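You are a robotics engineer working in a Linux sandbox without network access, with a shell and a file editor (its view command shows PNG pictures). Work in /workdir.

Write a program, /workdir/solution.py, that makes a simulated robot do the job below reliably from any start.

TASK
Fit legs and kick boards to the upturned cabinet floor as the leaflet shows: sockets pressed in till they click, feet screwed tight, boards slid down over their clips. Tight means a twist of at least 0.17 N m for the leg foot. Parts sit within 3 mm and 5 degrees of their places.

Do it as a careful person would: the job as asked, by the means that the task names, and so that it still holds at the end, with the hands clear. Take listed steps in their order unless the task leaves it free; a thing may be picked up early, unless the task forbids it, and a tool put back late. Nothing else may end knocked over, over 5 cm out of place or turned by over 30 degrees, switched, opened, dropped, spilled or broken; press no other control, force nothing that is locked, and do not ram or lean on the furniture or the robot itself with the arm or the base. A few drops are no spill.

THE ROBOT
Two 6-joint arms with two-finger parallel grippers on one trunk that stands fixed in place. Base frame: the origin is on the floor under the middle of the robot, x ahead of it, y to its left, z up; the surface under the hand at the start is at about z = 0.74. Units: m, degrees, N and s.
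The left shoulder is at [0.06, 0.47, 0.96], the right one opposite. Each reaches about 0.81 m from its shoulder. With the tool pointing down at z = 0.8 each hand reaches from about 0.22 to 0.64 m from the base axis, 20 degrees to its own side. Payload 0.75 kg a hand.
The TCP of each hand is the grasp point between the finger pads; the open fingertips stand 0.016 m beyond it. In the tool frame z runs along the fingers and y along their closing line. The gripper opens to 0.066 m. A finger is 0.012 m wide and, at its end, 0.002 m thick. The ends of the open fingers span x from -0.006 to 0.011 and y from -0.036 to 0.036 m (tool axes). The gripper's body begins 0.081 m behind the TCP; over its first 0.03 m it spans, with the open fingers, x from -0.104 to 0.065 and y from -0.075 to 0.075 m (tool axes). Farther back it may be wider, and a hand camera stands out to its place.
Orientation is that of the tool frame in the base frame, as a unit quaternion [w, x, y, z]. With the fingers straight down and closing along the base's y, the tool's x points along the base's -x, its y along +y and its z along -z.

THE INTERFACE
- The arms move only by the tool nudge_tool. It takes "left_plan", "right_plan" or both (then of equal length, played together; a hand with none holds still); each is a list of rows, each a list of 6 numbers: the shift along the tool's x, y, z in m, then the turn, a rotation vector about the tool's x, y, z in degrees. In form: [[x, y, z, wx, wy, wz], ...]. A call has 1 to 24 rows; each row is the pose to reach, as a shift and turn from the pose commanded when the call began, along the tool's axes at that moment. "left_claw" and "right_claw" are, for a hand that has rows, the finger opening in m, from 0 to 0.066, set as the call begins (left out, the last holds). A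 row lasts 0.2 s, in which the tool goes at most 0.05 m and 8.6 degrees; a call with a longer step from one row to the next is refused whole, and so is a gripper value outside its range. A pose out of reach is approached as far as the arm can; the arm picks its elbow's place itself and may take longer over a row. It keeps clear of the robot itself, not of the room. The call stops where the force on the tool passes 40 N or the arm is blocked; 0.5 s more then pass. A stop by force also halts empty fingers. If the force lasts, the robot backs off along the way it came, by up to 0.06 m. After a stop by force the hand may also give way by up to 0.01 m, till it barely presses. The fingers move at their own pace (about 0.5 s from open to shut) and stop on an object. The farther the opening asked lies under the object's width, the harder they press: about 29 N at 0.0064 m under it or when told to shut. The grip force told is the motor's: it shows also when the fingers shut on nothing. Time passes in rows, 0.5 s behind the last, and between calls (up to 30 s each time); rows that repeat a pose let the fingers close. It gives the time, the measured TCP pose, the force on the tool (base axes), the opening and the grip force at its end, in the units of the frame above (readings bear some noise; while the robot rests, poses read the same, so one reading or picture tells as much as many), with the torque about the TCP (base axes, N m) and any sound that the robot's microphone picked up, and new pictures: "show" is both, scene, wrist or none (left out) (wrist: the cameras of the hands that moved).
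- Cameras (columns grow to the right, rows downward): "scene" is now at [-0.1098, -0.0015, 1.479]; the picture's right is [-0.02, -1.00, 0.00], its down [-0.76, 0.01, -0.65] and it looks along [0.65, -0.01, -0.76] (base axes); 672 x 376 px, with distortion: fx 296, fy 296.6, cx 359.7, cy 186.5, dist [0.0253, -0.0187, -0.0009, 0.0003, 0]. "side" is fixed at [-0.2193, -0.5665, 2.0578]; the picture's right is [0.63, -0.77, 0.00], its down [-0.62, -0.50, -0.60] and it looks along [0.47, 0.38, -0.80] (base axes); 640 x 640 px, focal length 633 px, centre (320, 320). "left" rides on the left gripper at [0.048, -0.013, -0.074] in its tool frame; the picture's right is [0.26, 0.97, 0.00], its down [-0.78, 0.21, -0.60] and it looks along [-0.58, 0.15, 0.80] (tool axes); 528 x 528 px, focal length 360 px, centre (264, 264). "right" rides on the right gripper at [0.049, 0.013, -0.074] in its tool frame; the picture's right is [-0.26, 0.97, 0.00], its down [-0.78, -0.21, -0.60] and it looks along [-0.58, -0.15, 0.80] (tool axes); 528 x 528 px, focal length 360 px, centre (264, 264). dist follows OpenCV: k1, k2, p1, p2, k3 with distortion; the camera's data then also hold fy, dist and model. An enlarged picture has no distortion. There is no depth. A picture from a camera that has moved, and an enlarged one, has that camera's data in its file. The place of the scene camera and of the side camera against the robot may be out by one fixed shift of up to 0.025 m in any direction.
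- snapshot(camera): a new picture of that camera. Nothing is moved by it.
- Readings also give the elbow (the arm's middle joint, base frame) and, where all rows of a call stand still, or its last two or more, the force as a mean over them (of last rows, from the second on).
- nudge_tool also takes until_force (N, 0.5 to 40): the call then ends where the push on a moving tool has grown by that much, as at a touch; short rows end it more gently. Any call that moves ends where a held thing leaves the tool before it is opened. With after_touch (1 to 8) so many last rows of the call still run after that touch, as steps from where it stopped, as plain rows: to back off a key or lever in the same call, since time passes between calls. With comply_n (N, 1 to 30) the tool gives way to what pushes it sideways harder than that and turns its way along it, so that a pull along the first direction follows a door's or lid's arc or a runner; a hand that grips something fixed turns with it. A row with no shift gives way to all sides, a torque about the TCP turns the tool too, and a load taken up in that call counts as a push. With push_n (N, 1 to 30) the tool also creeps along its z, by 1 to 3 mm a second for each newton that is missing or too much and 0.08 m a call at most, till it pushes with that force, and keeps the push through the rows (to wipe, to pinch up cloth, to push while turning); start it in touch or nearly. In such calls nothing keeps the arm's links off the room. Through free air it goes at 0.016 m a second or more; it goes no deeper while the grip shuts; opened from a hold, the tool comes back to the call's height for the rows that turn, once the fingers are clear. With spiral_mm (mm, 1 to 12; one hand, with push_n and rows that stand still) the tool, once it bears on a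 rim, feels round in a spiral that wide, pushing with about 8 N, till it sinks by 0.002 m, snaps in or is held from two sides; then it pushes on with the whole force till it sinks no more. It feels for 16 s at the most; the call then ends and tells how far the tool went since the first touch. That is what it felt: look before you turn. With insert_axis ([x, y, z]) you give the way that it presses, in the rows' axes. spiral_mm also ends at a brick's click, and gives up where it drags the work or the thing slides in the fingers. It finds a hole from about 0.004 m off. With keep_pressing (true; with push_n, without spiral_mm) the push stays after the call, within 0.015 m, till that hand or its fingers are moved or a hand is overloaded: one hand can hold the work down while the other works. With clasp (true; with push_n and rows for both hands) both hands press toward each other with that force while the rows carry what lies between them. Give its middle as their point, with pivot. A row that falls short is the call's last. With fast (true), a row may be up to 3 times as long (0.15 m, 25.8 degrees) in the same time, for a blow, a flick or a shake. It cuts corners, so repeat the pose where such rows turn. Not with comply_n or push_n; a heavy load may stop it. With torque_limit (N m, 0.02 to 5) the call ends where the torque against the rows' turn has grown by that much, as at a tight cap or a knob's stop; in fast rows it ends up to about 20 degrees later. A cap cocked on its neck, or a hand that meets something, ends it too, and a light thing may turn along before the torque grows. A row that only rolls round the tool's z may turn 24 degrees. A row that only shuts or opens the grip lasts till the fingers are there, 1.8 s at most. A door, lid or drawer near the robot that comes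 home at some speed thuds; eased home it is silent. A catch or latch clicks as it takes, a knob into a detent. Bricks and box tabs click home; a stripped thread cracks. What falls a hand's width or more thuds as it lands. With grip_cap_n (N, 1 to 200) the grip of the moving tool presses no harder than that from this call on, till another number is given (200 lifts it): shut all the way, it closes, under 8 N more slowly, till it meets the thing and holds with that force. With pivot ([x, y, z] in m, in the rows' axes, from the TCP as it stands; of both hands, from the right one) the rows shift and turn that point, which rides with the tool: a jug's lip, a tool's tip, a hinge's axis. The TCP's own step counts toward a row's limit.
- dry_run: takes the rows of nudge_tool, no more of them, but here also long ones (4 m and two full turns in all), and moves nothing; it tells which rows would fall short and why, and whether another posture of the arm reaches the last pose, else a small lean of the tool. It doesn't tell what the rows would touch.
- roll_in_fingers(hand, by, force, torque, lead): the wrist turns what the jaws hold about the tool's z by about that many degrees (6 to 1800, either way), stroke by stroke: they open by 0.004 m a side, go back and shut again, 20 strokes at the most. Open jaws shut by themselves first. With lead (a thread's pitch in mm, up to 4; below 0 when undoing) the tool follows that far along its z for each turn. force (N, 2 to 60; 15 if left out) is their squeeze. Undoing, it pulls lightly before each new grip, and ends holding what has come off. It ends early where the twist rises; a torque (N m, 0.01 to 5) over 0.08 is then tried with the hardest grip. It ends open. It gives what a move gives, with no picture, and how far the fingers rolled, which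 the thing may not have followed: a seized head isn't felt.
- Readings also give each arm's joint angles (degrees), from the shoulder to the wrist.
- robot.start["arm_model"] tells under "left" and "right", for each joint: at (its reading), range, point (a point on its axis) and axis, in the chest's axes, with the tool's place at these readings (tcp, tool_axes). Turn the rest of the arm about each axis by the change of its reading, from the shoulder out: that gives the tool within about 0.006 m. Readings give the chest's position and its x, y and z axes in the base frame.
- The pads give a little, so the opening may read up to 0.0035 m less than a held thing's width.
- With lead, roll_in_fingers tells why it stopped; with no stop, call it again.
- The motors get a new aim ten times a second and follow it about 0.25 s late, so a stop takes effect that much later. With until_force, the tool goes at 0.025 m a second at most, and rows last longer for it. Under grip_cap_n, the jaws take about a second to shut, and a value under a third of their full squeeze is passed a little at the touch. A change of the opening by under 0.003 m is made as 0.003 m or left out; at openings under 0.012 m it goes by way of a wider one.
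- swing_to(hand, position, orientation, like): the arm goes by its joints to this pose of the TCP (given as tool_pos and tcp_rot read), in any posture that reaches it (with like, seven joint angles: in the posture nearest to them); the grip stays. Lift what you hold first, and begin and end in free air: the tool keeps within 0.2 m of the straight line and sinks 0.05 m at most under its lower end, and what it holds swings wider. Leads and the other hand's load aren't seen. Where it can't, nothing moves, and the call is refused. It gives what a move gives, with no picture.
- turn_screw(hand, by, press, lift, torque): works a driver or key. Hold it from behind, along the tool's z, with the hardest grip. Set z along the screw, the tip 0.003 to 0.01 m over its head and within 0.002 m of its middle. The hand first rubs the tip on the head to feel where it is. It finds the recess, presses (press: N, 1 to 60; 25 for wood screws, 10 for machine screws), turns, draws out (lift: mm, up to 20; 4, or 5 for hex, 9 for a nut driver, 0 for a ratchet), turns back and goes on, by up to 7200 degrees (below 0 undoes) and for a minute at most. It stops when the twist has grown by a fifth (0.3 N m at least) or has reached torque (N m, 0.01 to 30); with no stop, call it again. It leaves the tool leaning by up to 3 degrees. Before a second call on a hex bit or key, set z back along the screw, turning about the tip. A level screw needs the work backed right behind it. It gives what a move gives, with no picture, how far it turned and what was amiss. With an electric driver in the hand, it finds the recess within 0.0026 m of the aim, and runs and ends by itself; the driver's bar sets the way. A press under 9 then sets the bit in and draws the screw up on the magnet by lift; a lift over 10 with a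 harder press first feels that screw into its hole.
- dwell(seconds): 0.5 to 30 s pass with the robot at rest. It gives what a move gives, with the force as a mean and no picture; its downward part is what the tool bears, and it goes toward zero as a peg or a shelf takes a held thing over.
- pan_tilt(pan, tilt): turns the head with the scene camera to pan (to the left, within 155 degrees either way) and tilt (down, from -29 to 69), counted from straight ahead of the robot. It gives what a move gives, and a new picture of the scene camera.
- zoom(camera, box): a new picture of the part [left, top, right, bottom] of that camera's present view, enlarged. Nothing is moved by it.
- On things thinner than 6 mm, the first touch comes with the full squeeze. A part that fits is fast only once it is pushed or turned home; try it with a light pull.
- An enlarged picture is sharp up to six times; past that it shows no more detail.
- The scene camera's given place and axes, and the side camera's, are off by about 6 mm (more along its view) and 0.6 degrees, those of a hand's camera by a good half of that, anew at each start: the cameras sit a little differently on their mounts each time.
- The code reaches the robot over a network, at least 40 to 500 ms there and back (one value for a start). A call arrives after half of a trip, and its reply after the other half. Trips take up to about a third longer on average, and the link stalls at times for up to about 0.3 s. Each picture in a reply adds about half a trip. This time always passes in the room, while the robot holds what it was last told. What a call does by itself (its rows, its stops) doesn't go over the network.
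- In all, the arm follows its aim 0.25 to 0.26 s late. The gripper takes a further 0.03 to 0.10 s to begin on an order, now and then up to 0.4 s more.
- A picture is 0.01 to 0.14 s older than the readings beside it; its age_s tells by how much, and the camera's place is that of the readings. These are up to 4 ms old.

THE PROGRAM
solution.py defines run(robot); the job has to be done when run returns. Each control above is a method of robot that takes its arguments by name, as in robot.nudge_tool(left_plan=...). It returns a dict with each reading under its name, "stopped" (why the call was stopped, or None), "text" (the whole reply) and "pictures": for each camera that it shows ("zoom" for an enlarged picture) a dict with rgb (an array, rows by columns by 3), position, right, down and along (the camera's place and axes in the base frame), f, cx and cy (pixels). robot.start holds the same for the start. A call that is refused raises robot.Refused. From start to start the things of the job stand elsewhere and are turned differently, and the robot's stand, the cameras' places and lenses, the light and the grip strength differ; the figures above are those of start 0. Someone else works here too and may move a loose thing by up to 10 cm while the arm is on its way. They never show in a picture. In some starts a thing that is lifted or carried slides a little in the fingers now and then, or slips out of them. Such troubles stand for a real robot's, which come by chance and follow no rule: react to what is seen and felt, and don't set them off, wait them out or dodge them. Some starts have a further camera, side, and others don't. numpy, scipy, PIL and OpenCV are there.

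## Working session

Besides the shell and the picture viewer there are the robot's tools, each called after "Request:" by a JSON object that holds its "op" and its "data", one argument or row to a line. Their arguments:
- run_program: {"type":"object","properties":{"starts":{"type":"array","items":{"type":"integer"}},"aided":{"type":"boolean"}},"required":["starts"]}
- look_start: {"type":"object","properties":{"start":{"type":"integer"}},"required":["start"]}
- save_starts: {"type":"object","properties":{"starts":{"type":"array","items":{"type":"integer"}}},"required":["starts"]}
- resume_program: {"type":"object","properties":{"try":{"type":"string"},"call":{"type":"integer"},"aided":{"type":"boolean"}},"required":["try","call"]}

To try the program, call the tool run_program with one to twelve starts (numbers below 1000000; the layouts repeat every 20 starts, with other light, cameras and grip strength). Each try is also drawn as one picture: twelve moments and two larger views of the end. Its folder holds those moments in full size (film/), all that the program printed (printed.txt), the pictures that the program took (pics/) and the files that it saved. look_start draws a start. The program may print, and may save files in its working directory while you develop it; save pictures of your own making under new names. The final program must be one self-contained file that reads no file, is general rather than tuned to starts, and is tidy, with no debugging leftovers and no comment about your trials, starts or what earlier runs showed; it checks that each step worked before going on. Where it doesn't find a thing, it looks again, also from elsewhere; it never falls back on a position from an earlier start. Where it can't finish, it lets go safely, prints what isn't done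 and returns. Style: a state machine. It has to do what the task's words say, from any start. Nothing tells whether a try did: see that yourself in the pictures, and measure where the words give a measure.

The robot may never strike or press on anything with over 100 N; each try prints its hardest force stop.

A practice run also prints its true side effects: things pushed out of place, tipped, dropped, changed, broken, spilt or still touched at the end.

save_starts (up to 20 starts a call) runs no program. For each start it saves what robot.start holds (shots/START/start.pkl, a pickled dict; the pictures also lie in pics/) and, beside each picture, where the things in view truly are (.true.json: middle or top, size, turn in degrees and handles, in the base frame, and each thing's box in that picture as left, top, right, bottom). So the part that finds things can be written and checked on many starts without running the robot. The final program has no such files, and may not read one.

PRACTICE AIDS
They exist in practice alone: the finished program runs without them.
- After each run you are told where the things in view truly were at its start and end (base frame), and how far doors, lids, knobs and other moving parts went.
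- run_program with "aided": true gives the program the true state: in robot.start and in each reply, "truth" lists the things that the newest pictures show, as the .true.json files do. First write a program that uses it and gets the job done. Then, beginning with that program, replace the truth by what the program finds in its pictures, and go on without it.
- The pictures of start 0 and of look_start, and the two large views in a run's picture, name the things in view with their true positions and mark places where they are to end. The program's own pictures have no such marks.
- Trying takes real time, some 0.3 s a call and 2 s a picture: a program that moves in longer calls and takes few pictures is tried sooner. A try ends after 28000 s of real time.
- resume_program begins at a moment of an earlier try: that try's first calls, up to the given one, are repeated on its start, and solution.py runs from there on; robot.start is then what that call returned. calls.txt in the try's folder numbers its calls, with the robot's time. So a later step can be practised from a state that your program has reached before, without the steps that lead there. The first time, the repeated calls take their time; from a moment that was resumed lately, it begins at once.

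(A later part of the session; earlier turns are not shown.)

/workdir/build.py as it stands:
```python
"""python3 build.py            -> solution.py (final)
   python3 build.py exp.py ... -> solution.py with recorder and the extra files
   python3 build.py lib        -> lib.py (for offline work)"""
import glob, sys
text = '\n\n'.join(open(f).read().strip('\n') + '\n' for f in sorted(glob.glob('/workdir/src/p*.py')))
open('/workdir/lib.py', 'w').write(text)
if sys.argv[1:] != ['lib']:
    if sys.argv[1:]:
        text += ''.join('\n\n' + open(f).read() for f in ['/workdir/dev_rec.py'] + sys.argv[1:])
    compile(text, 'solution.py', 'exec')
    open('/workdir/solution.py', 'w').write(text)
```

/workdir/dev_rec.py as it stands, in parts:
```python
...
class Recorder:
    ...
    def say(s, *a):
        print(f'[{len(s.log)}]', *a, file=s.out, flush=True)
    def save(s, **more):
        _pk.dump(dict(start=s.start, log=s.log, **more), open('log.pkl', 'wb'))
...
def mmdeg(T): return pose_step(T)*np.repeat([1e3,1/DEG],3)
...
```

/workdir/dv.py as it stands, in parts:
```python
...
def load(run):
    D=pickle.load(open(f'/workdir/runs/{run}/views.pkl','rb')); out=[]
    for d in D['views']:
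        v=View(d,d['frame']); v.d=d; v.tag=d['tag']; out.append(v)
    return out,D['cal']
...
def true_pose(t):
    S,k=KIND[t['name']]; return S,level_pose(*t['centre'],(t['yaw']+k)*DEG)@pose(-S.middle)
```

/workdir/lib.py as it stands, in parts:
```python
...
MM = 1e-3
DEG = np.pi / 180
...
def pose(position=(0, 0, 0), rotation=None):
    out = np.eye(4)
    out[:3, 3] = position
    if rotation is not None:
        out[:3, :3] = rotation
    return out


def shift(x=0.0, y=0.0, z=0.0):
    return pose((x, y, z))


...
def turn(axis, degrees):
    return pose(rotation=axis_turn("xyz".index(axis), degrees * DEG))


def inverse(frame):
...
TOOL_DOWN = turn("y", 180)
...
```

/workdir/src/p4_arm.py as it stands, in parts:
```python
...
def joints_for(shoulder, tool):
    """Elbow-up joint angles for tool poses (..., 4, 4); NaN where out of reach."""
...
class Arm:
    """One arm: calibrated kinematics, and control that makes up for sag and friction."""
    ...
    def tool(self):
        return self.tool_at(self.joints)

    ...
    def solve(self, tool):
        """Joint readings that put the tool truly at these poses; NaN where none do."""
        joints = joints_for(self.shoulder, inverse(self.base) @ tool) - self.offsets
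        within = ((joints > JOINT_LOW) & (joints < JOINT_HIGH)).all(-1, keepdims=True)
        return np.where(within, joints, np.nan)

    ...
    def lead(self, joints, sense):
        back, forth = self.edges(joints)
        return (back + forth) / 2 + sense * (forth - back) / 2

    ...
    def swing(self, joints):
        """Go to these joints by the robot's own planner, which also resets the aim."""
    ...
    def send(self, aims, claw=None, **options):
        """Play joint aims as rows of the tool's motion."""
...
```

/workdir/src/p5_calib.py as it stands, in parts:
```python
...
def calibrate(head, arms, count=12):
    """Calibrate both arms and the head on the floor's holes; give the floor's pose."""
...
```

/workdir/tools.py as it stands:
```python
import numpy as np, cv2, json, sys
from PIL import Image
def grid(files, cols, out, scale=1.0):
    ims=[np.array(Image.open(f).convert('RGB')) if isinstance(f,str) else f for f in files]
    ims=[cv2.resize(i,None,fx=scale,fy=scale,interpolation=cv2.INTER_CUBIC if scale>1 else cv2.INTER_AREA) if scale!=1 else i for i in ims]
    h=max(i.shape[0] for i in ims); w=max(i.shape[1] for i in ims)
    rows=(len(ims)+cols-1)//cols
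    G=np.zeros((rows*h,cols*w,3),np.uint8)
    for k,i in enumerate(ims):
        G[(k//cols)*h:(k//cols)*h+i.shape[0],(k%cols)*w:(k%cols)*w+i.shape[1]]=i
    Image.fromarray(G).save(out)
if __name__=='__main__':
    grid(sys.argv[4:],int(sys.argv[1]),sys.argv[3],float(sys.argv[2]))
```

```bash
cd /workdir && cd $(ls -d runs/* | tail -1) && pwd && cat o.txt && python3 ../../tools.py 4 .75 /workdir/tmp/a.png v*.jpg
```

```text
/workdir/runs/014_start0
[57] floor [477.37  47.43 758.  ] -0.26018402518967615 misfit 0.15078179700762612 [12, 12] [array([ 1.32, -0.1 ,  0.42, -5.12, -0.41, -2.38]), array([-0.68, -0.09,  0.2 ,  1.6 ,  1.32,  0.71])] [array([ 0.42,  3.35, -2.38, -1.99,  0.13, -0.73]), array([ 1.99,  3.21, -2.33, -1.69,  0.56,  0.15])]
[61] seen [-1.09 -1.99  0.    0.    0.   -0.59] 0.65 0.7
[64] at grasp [-0.35 -0.15 -0.07 -0.07 -0.16 -0.11]
[65] shut 0.04 29.2 [-0.69  0.52 -0.66  0.06 -0.09 -0.53] []
[67] in hand [-0.1   0.61 -1.33  0.15  0.02  0.15] 0.72
[77] TRY 0 0 hover [-2.46 -0.08 14.09 -0.19  0.07 -0.19] 8
[78] in hand [ 0.01  0.02 -0.    0.03 -0.07 -0.  ] 0.75
[79]   down [ 0.63 -1.85 10.11 -0.13 -0.01 -0.16] [-3.   2.9  0.8]
[80]   press 2 [ 1.84 -1.4  10.11 -0.06 -0.13  0.04] [-3.7  1.8  4.5] []
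[81]   press 4 [ 1.81 -1.37 10.14  0.1   0.04 -0.02] [-3.3  2.1  8.5] []
[82]   press 6 [ 1.81 -1.37 10.14  0.1   0.04 -0.02] [-2.8  0.6 14.3] []
[92] TRY 1.5 0 hover [ 0.37  0.59 13.14  0.07  0.16  0.07] 8
[93] in hand [ 0.02  0.01 -0.01  0.01 -0.06  0.03] 0.74
[94]   down [ 1.23  0.14 10.04 -0.   -0.02  0.06] [-2.6  4.1  0.8]
[95]   press 2 [ 1.23 -0.46  8.12  0.19  0.18 -0.02] [-3.5  2.5  3.6] []
[96]   press 4 [ 1.28 -0.45  7.15  0.2   0.19 -0.02] [-1.5  2.1  5. ] []
[97]   press 6 [ 1.11 -0.24  6.2   0.22  0.21 -0.01] [-0.2  0.8  5.2] []
[107] TRY 0 -2 hover [-0.56 -3.85 14.56 -0.28  0.06 -0.39] 8
[108] in hand [ 0.   -0.01  0.   -0.01 -0.01  0.02] 0.74
[109]   down [-1.45 -1.49 10.17  0.34  0.3  -0.13] [-1.8  1.7  1.5]
[110]   press 2 [-1.37 -1.48 10.1   0.34  0.29 -0.13] [-2.4  1.7  6.3] []
[111]   press 4 [-1.31 -1.46 10.18  0.4   0.37 -0.07] [-2.   1.6  8.4] []
[112]   press 6 [-1.37 -1.51 10.15  0.42  0.39 -0.07] [-3.9  2.9 11.8] []
[122] TRY 3 0 hover [ 1.89 -0.33 14.01  0.21  0.09 -0.09] 8
[123] in hand [ 0.01 -0.    0.03 -0.02 -0.03  0.03] 0.74
[124]   down [ 4.64  0.59 11.22 -0.14 -0.04  0.38] [ 0.3 -0.2  1.2]
[125]   press 2 [ 4.45  0.91 10.31 -0.2  -0.02  0.37] [-1.9 -1.7  6.8] []
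[126]   press 4 [ 4.28  1.18 10.27 -0.2  -0.03  0.27] [-0.9  0.6  7.7] []
[127]   press 6 [ 4.39  1.25 10.21 -0.2  -0.1   0.25] [ 0.8 -1.4 15.8] []
[128] in hand [ 0.01  0.01  0.02  0.03 -0.03  0.01] 0.74
[129] spiral [ 2.81  0.01 -0.77 -0.55  0.56 -0.2 ] [-0.2 -0.1  0.9] 165.7 stopped in row 3 (left hand): it sank and bears again, or is held from two sides; the commanded pose is now the measured one ['the left tool went since the first touch: [-0.0009, -0.001, -0.011]', 'heard: snap', 'stopped in row 3 (left hand): it sank and bears again, or is held from two sides; the commanded pose is now the measured one']
[130] in hand [ 0.16 -0.04  0.3  -0.11 -0.63 -0.03] 0.74
[130] [ 2.88  0.06 -0.5  -0.68 -0.1  -0.3 ]
[131] open [ 3.09 -0.09 -0.46 -0.66 -0.1  -0.24] [0.5 0.3 0.6] []
```

View /workdir/tmp/a.png

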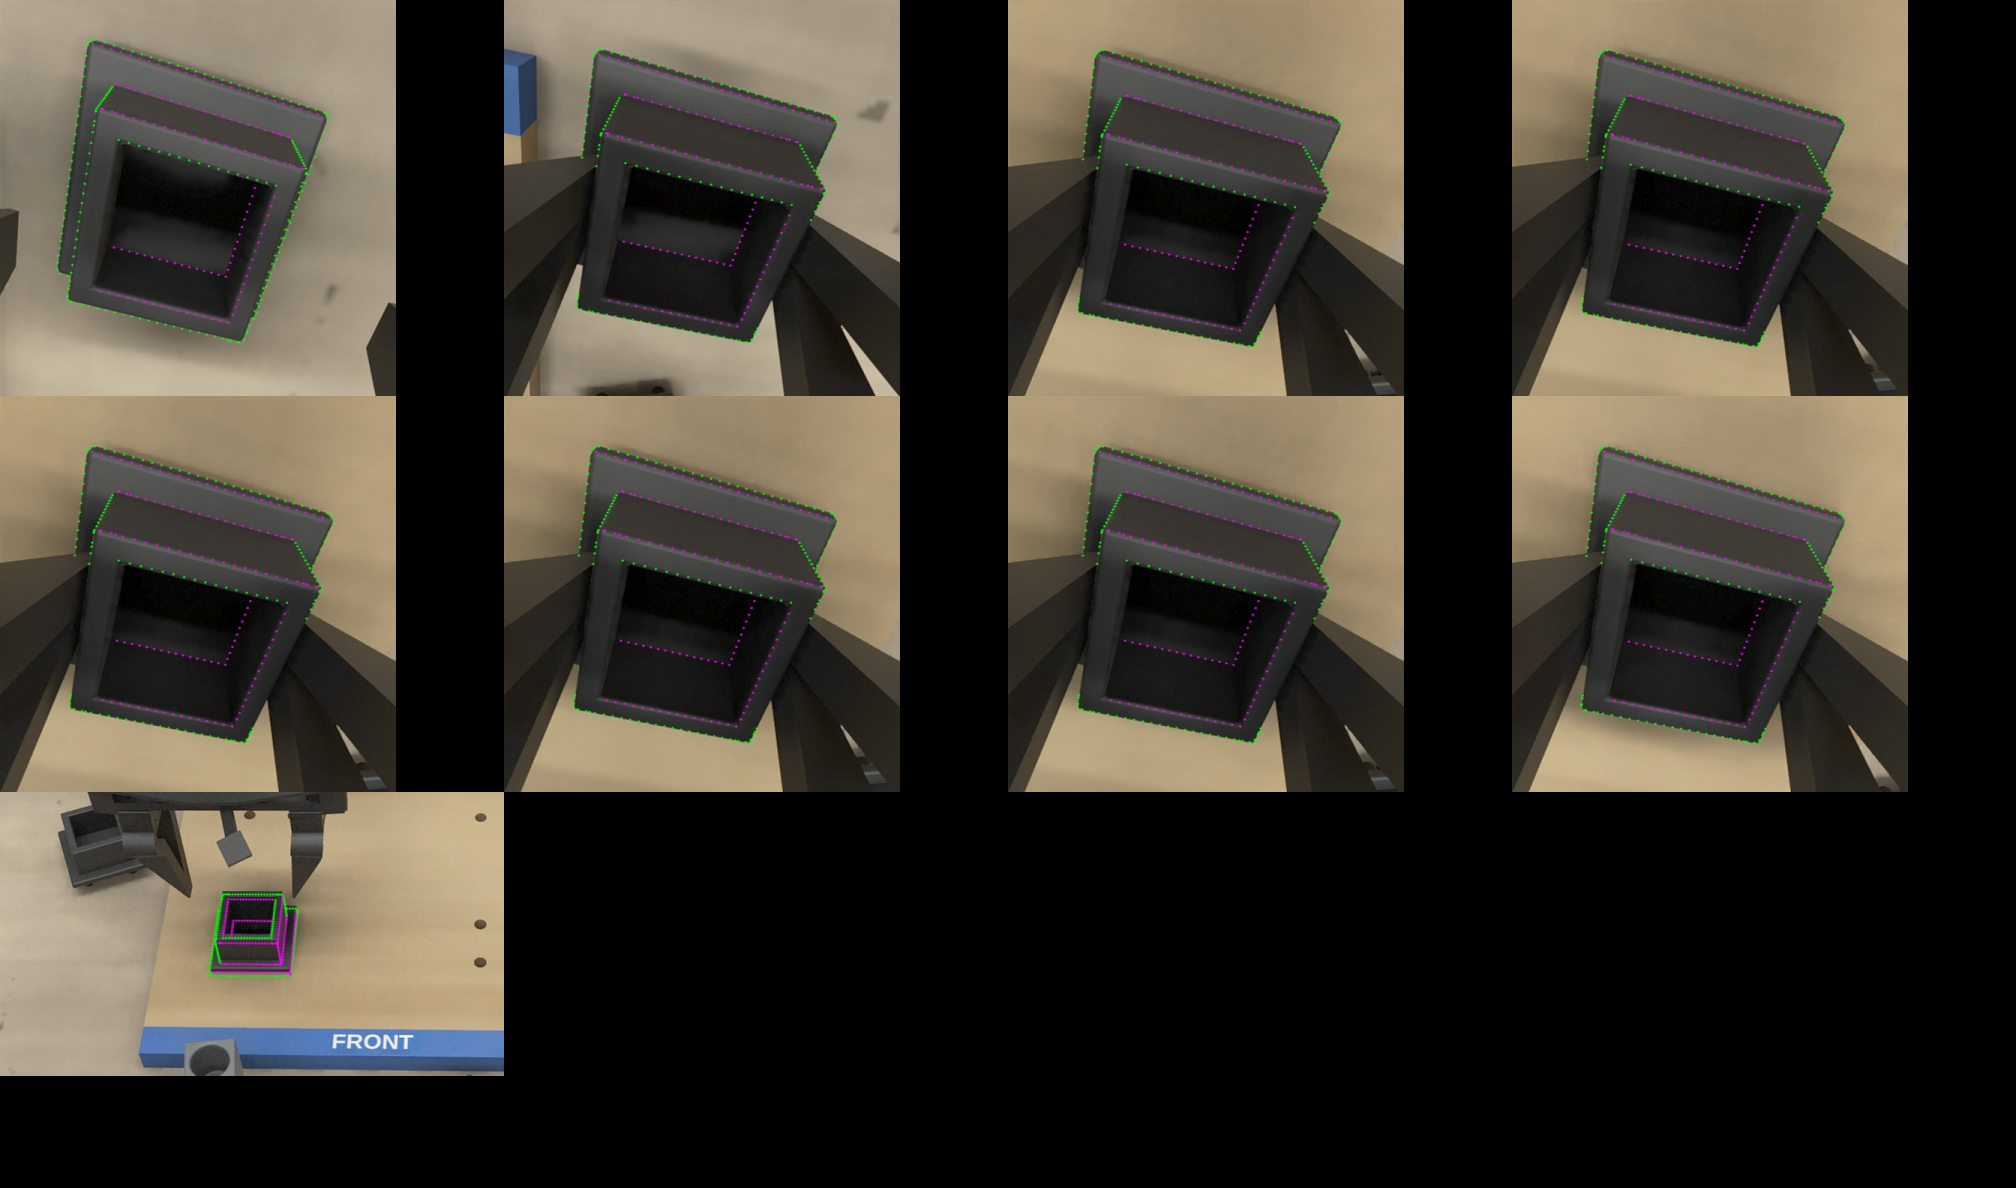

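```bash
cd /workdir
cat > exp12.py <<'EOF'
def run(robot):
    robot=Recorder(robot)
    a=Arm(robot,'left'); b=Arm(robot,'right'); b.swing(b.rest)
    try:
      for T in (shift(.42,.13,.93)@TOOL_DOWN, shift(.58,.12,.93)@turn('y',-32)@TOOL_DOWN, shift(.42,-.04,.93)@turn('z',-90)@turn('y',-28)@TOOL_DOWN):
        q=a.solve(T); d=a.solve(shift(z=.01)@T)-q; robot.say('posture',q/DEG,'up10',d/DEG)
        for mode in('vert','slow','all','allslow'):
            a.swing(a.solve(shift(z=.02)@T)); corr=np.zeros(6); E=[]
            sense=np.where(d>0,-1.,1.)
            for k in range(9):
                if mode in('vert','slow'):
                    s=np.where(abs(d)>.15*DEG,sense,0); top=q+d*.8
                    aims=[top+a.lead(q,-s)]*2+[q+d*h+a.lead(q,s) for h in((.4,0,0) if mode=='vert' else(.75,.6,.45,.3,.15,0,0))]
                else:
                    back=-sense*np.maximum(abs(d)*.8,np.array([.3,.4,.7,.7,.7,.8])*DEG)
                    aims=[q+back+a.lead(q,-sense)]*2+[q+back*h+a.lead(q,sense) for h in((.5,0,0) if mode=='all' else(.8,.6,.4,.2,0,0))]
                a.send([x+corr for x in aims]); E.append(mmdeg(pose(-T[:3,3])@a.tool@inverse(pose(rotation=T[:3,:3]))))
                if k>=2: corr+=(q-a.joints)*(1 if k==2 else .6)
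            E=np.array(E); robot.say(mode); robot.say('  x',E[:,0]); robot.say('  y',E[:,1]); robot.say('  rz',E[:,5],'z rms',E[3:,2].std().round(2),'tilt',E[3:,3:5].std().round(2))
    except Exception:
        print(_tb.format_exc()[-700:])
    robot.save()
EOF
python3 build.py exp12.py
```

```text
(no output)
```

Request:
{"op": "run_program", "data": {
  "starts": [0],
  "aided": true
}}

```text
start 0: the program ran to its end; ended at 221 s after 121 calls; force stops 0; side effects: none; picture: runs/015_start0/film.png
truly, at the start (base frame, m): leg post middle [0.671, 0.342, 0.78], turned -5.0 degrees; leg post middle [0.285, 0.141, 0.78], turned -83.0 degrees; leg post middle [0.472, 0.499, 0.78], turned 76.0 degrees; leg post middle [0.61, 0.279, 0.78], turned -123.0 degrees; kick board clip middle [0.569, 0.416, 0.747], turned 128.0 degrees; kick board clip middle [0.427, 0.42, 0.747], turned 111.0 degrees; kick board clip middle [0.307, 0.559, 0.747], turned 176.0 degrees; kick board clip middle [0.756, 0.391, 0.747], turned -66.0 degrees; long kick board middle [0.731, -0.405, 0.785], turned 83.0 degrees; short kick board middle [0.308, -0.344, 0.785], turned 101.0 degrees; corner trim middle [0.658, -0.416, 0.785], turned -128.0 degrees; leg socket middle [0.335, 0.252, 0.76], turned -94.0 degrees; leg socket middle [0.309, 0.366, 0.76], turned -83.0 degrees; leg socket middle [0.671, 0.05, 0.76], turned -35.0 degrees; leg socket middle [0.501, 0.255, 0.76], turned -158.0 degrees; leg foot middle [0.563, -0.42, 0.759], turned -98.0 degrees
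truly, at the end (base frame, m): leg post middle [0.671, 0.342, 0.78], turned -5.0 degrees; leg post middle [0.285, 0.141, 0.78], turned -83.0 degrees; leg post middle [0.472, 0.499, 0.78], turned 76.0 degrees; leg post middle [0.61, 0.279, 0.78], turned -123.0 degrees; kick board clip middle [0.569, 0.416, 0.747], turned 128.0 degrees; kick board clip middle [0.427, 0.42, 0.747], turned 111.0 degrees; kick board clip middle [0.307, 0.559, 0.747], turned 176.0 degrees; kick board clip middle [0.756, 0.391, 0.747], turned -66.0 degrees; long kick board middle [0.731, -0.405, 0.785], turned 83.0 degrees; short kick board middle [0.308, -0.344, 0.785], turned 101.0 degrees; corner trim middle [0.658, -0.416, 0.785], turned -128.0 degrees; leg socket middle [0.335, 0.252, 0.76], turned -94.0 degrees; leg socket middle [0.309, 0.366, 0.76], turned -83.0 degrees; leg socket middle [0.671, 0.05, 0.76], turned -35.0 degrees; leg socket middle [0.501, 0.255, 0.76], turned -158.0 degrees; leg foot middle [0.563, -0.42, 0.759], turned -98.0 degrees
```

```bash
cd /workdir && cd $(ls -d runs/* | tail -1) && pwd && cut -d' ' -f2- o.txt
```

```text
/workdir/runs/015_start0
posture [-43.36  29.85  71.81   0.    78.34 -43.36] up10 [ 0.   -0.41 -1.26 -0.    1.67 -0.  ]
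vert
  x [ 0.6   0.36  1.66  0.62 -0.37  0.33 -0.44  0.48 -0.06]
  y [ 0.5   1.   -0.05  0.98  1.03 -0.13  0.89  0.11  0.38]
  rz [-0.17 -0.23 -0.22  0.16  0.19  0.28  0.23  0.19  0.19] z rms 0.63 tilt 0.21
slow
  x [ 0.72 -0.1  -0.04 -0.25  0.31  0.51  0.05 -0.05  0.8 ]
  y [-0.28  0.19  0.22  0.51 -0.29  0.19  0.46 -0.16 -0.73]
  rz [-0.03 -0.04 -0.04 -0.03 -0.03 -0.04 -0.04 -0.04 -0.03] z rms 0.73 tilt 0.12
all
  x [-0.31  0.07 -0.69 -0.3   0.37  1.1  -0.2   0.28  0.01]
  y [ 0.13 -0.9   0.12 -1.29  0.89  0.02 -0.13  0.53  0.  ]
  rz [ 0.06  0.1   0.1   0.09 -0.11 -0.13 -0.13 -0.05  0.28] z rms 0.61 tilt 0.13
allslow
  x [-0.46  0.01 -0.65  0.49  0.68 -0.68 -0.21 -0.45  0.41]
  y [ 0.59 -0.16  0.21 -0.18 -1.5   1.53 -0.69 -0.02 -0.49]
  rz [-0.13 -0.05 -0.06 -0.24  0.22 -0.25  0.31 -0.12 -0.12] z rms 1.73 tilt 0.17
posture [-40.2   42.02  56.28  23.66  58.46 -48.53] up10 [ 0.   -0.35 -1.29 -0.39  1.5   0.76]
vert
  x [ 0.27 -0.3  -0.66  0.05 -0.64 -0.56  0.92 -0.12 -0.67]
  y [-0.9  -1.74  0.13 -1.15 -2.26 -0.74 -0.96 -0.49  0.97]
  rz [-0.16 -0.24 -0.14  0.03 -0.59  0.03  0.11 -0.21  0.46] z rms 1.33 tilt 0.09
slow
  x [ 0.22  0.59  0.73 -1.21  0.19  0.52  0.17 -0.51 -0.09]
  y [-0.4  -0.38 -0.16  0.08  0.1  -0.99  0.82  0.04 -0.23]
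  rz [-0.11 -0.02 -0.01  0.01 -0.27 -0.2   0.52 -0.2  -0.14] z rms 0.52 tilt 0.16
all
  x [-0.87 -1.43 -0.16 -0.26 -0.62  0.88 -0.36 -0.69 -0.17]
  y [-1.2  -1.67 -1.08 -0.57  0.19 -1.03  1.5   0.45 -1.65]
  rz [-0.17 -0.43 -0.33  0.06  0.07  0.09 -0.3   0.16 -0.08] z rms 0.58 tilt 0.16
allslow
  x [-0.85 -0.82 -0.59 -0.07  0.16  0.34  0.27 -0.5  -0.48]
  y [-1.07 -1.71 -0.78 -0.42 -0.6   0.87  0.44 -0.33 -0.9 ]
  rz [-0.05 -0.44 -0.39  0.03 -0.1   0.05  0.07  0.12 -0.15] z rms 0.82 tilt 0.12
posture [-49.14  44.02  51.28 -19.94  64.2   46.34] up10 [ 0.   -0.23 -1.49  0.27  1.62 -0.64]
vert
  x [ 1.8   1.9   2.45  0.39  0.23 -1.37 -0.49  0.06 -0.86]
  y [ 2.07  1.46  1.07 -0.44 -0.14  0.53  0.1  -0.5   0.45]
  rz [ 0.26  0.1   0.35 -0.09  0.04 -0.22 -0.05  0.15  0.2 ] z rms 1.59 tilt 0.13
slow
  x [-0.89 -0.26 -0.25 -1.08 -1.1   0.16 -0.19  0.69 -0.05]
  y [-0.8  -0.81 -0.78 -0.82  0.67 -0.39 -0.2   0.18  0.05]
  rz [-0.33 -0.07  0.1  -0.32  0.02  0.   -0.2   0.36 -0.15] z rms 1.04 tilt 0.07
all
  x [-0.46 -0.07 -0.24  0.49 -0.04  0.98 -3.2   1.83  1.17]
  y [ 0.01 -0.33 -0.47 -0.84  0.72  0.71 -0.78 -0.78  0.28]
  rz [-0.25 -0.15 -0.25  0.14 -0.05  0.13 -0.02  0.13  0.13] z rms 1.32 tilt 0.21
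allslow
  x [-0.29 -1.8  -1.13 -0.22  0.18 -0.25  1.28 -0.8  -0.76]
  y [-1.41 -0.63 -0.92 -0.45  0.6  -0.16  0.23 -1.05  1.16]
  rz [ 0.04 -0.07  0.04 -0.07 -0.21  0.06  0.09 -0.06  0.08] z rms 0.81 tilt 0.25
```

```bash
cd /workdir
cat > reach.py <<'EOF'
from dv import *
import json,glob
PAD=np.array([2.5,0,6])*MM
def ok(sh,T,lo=24):
    q=joints_for(sh,T)/DEG
    return (q[...,2]>lo)&(q[...,1]<67)&(abs(q[...,3])<168)&(abs(q[...,5])<168)&(q[...,4]<121)
for s in range(20):
    th={}
    for f in glob.glob(f'shots/{s}/pics/*.true.json'):
        for t in json.load(open(f))['things']: th[(t['name'],tuple(t['centre']))]=t
    out=[]
    for t in th.values():
        if t['tilt']>5: out.append(f"TILT {t['name']} {t['centre']} {t['tilt']} yaw {t['yaw']}"); continue
        S,f=true_pose(t); n=t['name'].split()[-1]; z={'socket':28,'post':66,'clip':9,'foot':32,'trim':76,'board':76}[n]; mx={'socket':58,'clip':50,'foot':60}.get(n,75)
        best=None
        for mis in(0,10,20,30,45):
            for sh in([.06,.47,.96],[.06,-.47,.96]):
                Y=range(0,360,15) if n=='foot' else (0,180) if n=='board' else(0,90,180,270)
                for y in Y:
                    for m in{mis,-mis}:
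                        tl=np.arange(-40,mx+1,2.5); T=f@shift(z=z*MM)@turn('z',y+m)@np.array([turn('y',-a) for a in tl])@TOOL_DOWN@pose(-PAD); k=ok(np.array(sh),T)
                        if k.any() and(best is None or abs(tl[k]).min()<best[1]): best=(mis,abs(tl[k]).min())
            if best: break
        r=min(np.hypot(t['centre'][0]-.06,t['centre'][1]-y) for y in(.47,-.47))
        if best is None or best[0] or best[1]>35: out.append(f"{t['name'].split()[0] if n=='board' else n} {t['centre'][:2]} r{r:.3f} yaw{t['yaw']:.0f} mis,tilt={best and (best[0],float(best[1]))}")
    print(s,len(th),'; '.join(out))
EOF
python3 build.py lib; python3 reach.py
```

```text
0 16 clip [0.756, 0.391] r0.700 yaw-66 mis,tilt=(10, 50.0); long [0.731, -0.405] r0.674 yaw83 mis,tilt=(30, 35.0); socket [0.671, 0.05] r0.741 yaw-35 mis,tilt=None
1 16 post [0.672, 0.054] r0.740 yaw-18 mis,tilt=(0, 55.0); socket [0.648, 0.125] r0.682 yaw-67 mis,tilt=(0, 37.5)
2 16 post [0.677, 0.041] r0.751 yaw-9 mis,tilt=(20, 57.5)
3 16 post [0.621, 0.049] r0.701 yaw-93 mis,tilt=(0, 42.5); clip [0.671, 0.114] r0.707 yaw106 mis,tilt=(20, 47.5)
4 16 post [0.703, 0.18] r0.705 yaw-164 mis,tilt=(10, 40.0); trim [0.778, -0.355] r0.727 yaw-63 mis,tilt=(0, 45.0)
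5 16 
6 16 
7 16 post [0.734, 0.246] r0.710 yaw144 mis,tilt=(0, 37.5); post [0.797, 0.285] r0.760 yaw-76 mis,tilt=None
8 16 post [0.68, 0.135] r0.705 yaw-173 mis,tilt=(0, 47.5)
9 16 post [0.649, 0.02] r0.741 yaw-167 mis,tilt=(20, 60.0); socket [0.753, 0.279] r0.719 yaw45 mis,tilt=(10, 50.0)
10 16 post [0.727, 0.314] r0.685 yaw128 mis,tilt=(0, 37.5)
11 16 
12 16 
13 16 TILT leg foot [0.29, -0.3, 0.76] 6 yaw -102.0
14 16 clip [0.635, 0.112] r0.677 yaw105 mis,tilt=(10, 32.5); TILT short kick board [0.344, -0.628, 0.751] 90 yaw -40.0; TILT leg foot [0.268, -0.358, 0.757] 61 yaw 40.0
15 16 post [0.656, -0.097] r0.703 yaw-100 mis,tilt=(10, 42.5); clip [0.65, 0.112] r0.690 yaw111 mis,tilt=(10, 37.5)
16 16 
17 16 socket [0.765, 0.252] r0.738 yaw-20 mis,tilt=None
18 16 trim [0.808, -0.339] r0.759 yaw-120 mis,tilt=(30, 60.0)
19 16 post [0.719, 0.213] r0.707 yaw35 mis,tilt=(0, 47.5)
```

```bash
cd /workdir && ls && wc -l src/*.py *.py
```

```text
build.py
cal0.py
cal1.py
cal2.py
cal3.py
cal4.py
cal5.py
carve.py
dev_rec.py
dims.py
dv.py
exp1.py
exp10.py
exp11.py
exp12.py
exp2.py
exp3.py
exp4.py
exp5.py
exp6.py
exp7.py
exp8.py
exp9.py
explib.py
lib.py
pics
reach.py
runs
shots
solution.py
src
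srv0.py
srv1.py
srv2.py
start0
tmp
tools.py
xlib.py
   103 src/p1_base.py
   159 src/p2_shapes.py
   217 src/p3_vision.py
   230 src/p4_arm.py
   108 src/p5_calib.py
    11 build.py
    57 cal0.py
    11 cal1.py
    33 cal2.py
    48 cal3.py
    12 cal4.py
    23 cal5.py
    24 carve.py
    35 dev_rec.py
    49 dims.py
    20 dv.py
    29 exp1.py
    36 exp10.py
    25 exp11.py
    22 exp12.py
    22 exp2.py
    29 exp3.py
    18 exp4.py
    23 exp5.py
    16 exp6.py
    14 exp7.py
    21 exp8.py
    13 exp9.py
    85 explib.py
   823 lib.py
    26 reach.py
   884 solution.py
    18 srv0.py
    22 srv1.py
    15 srv2.py
    13 tools.py
    19 xlib.py
  3313 total
```

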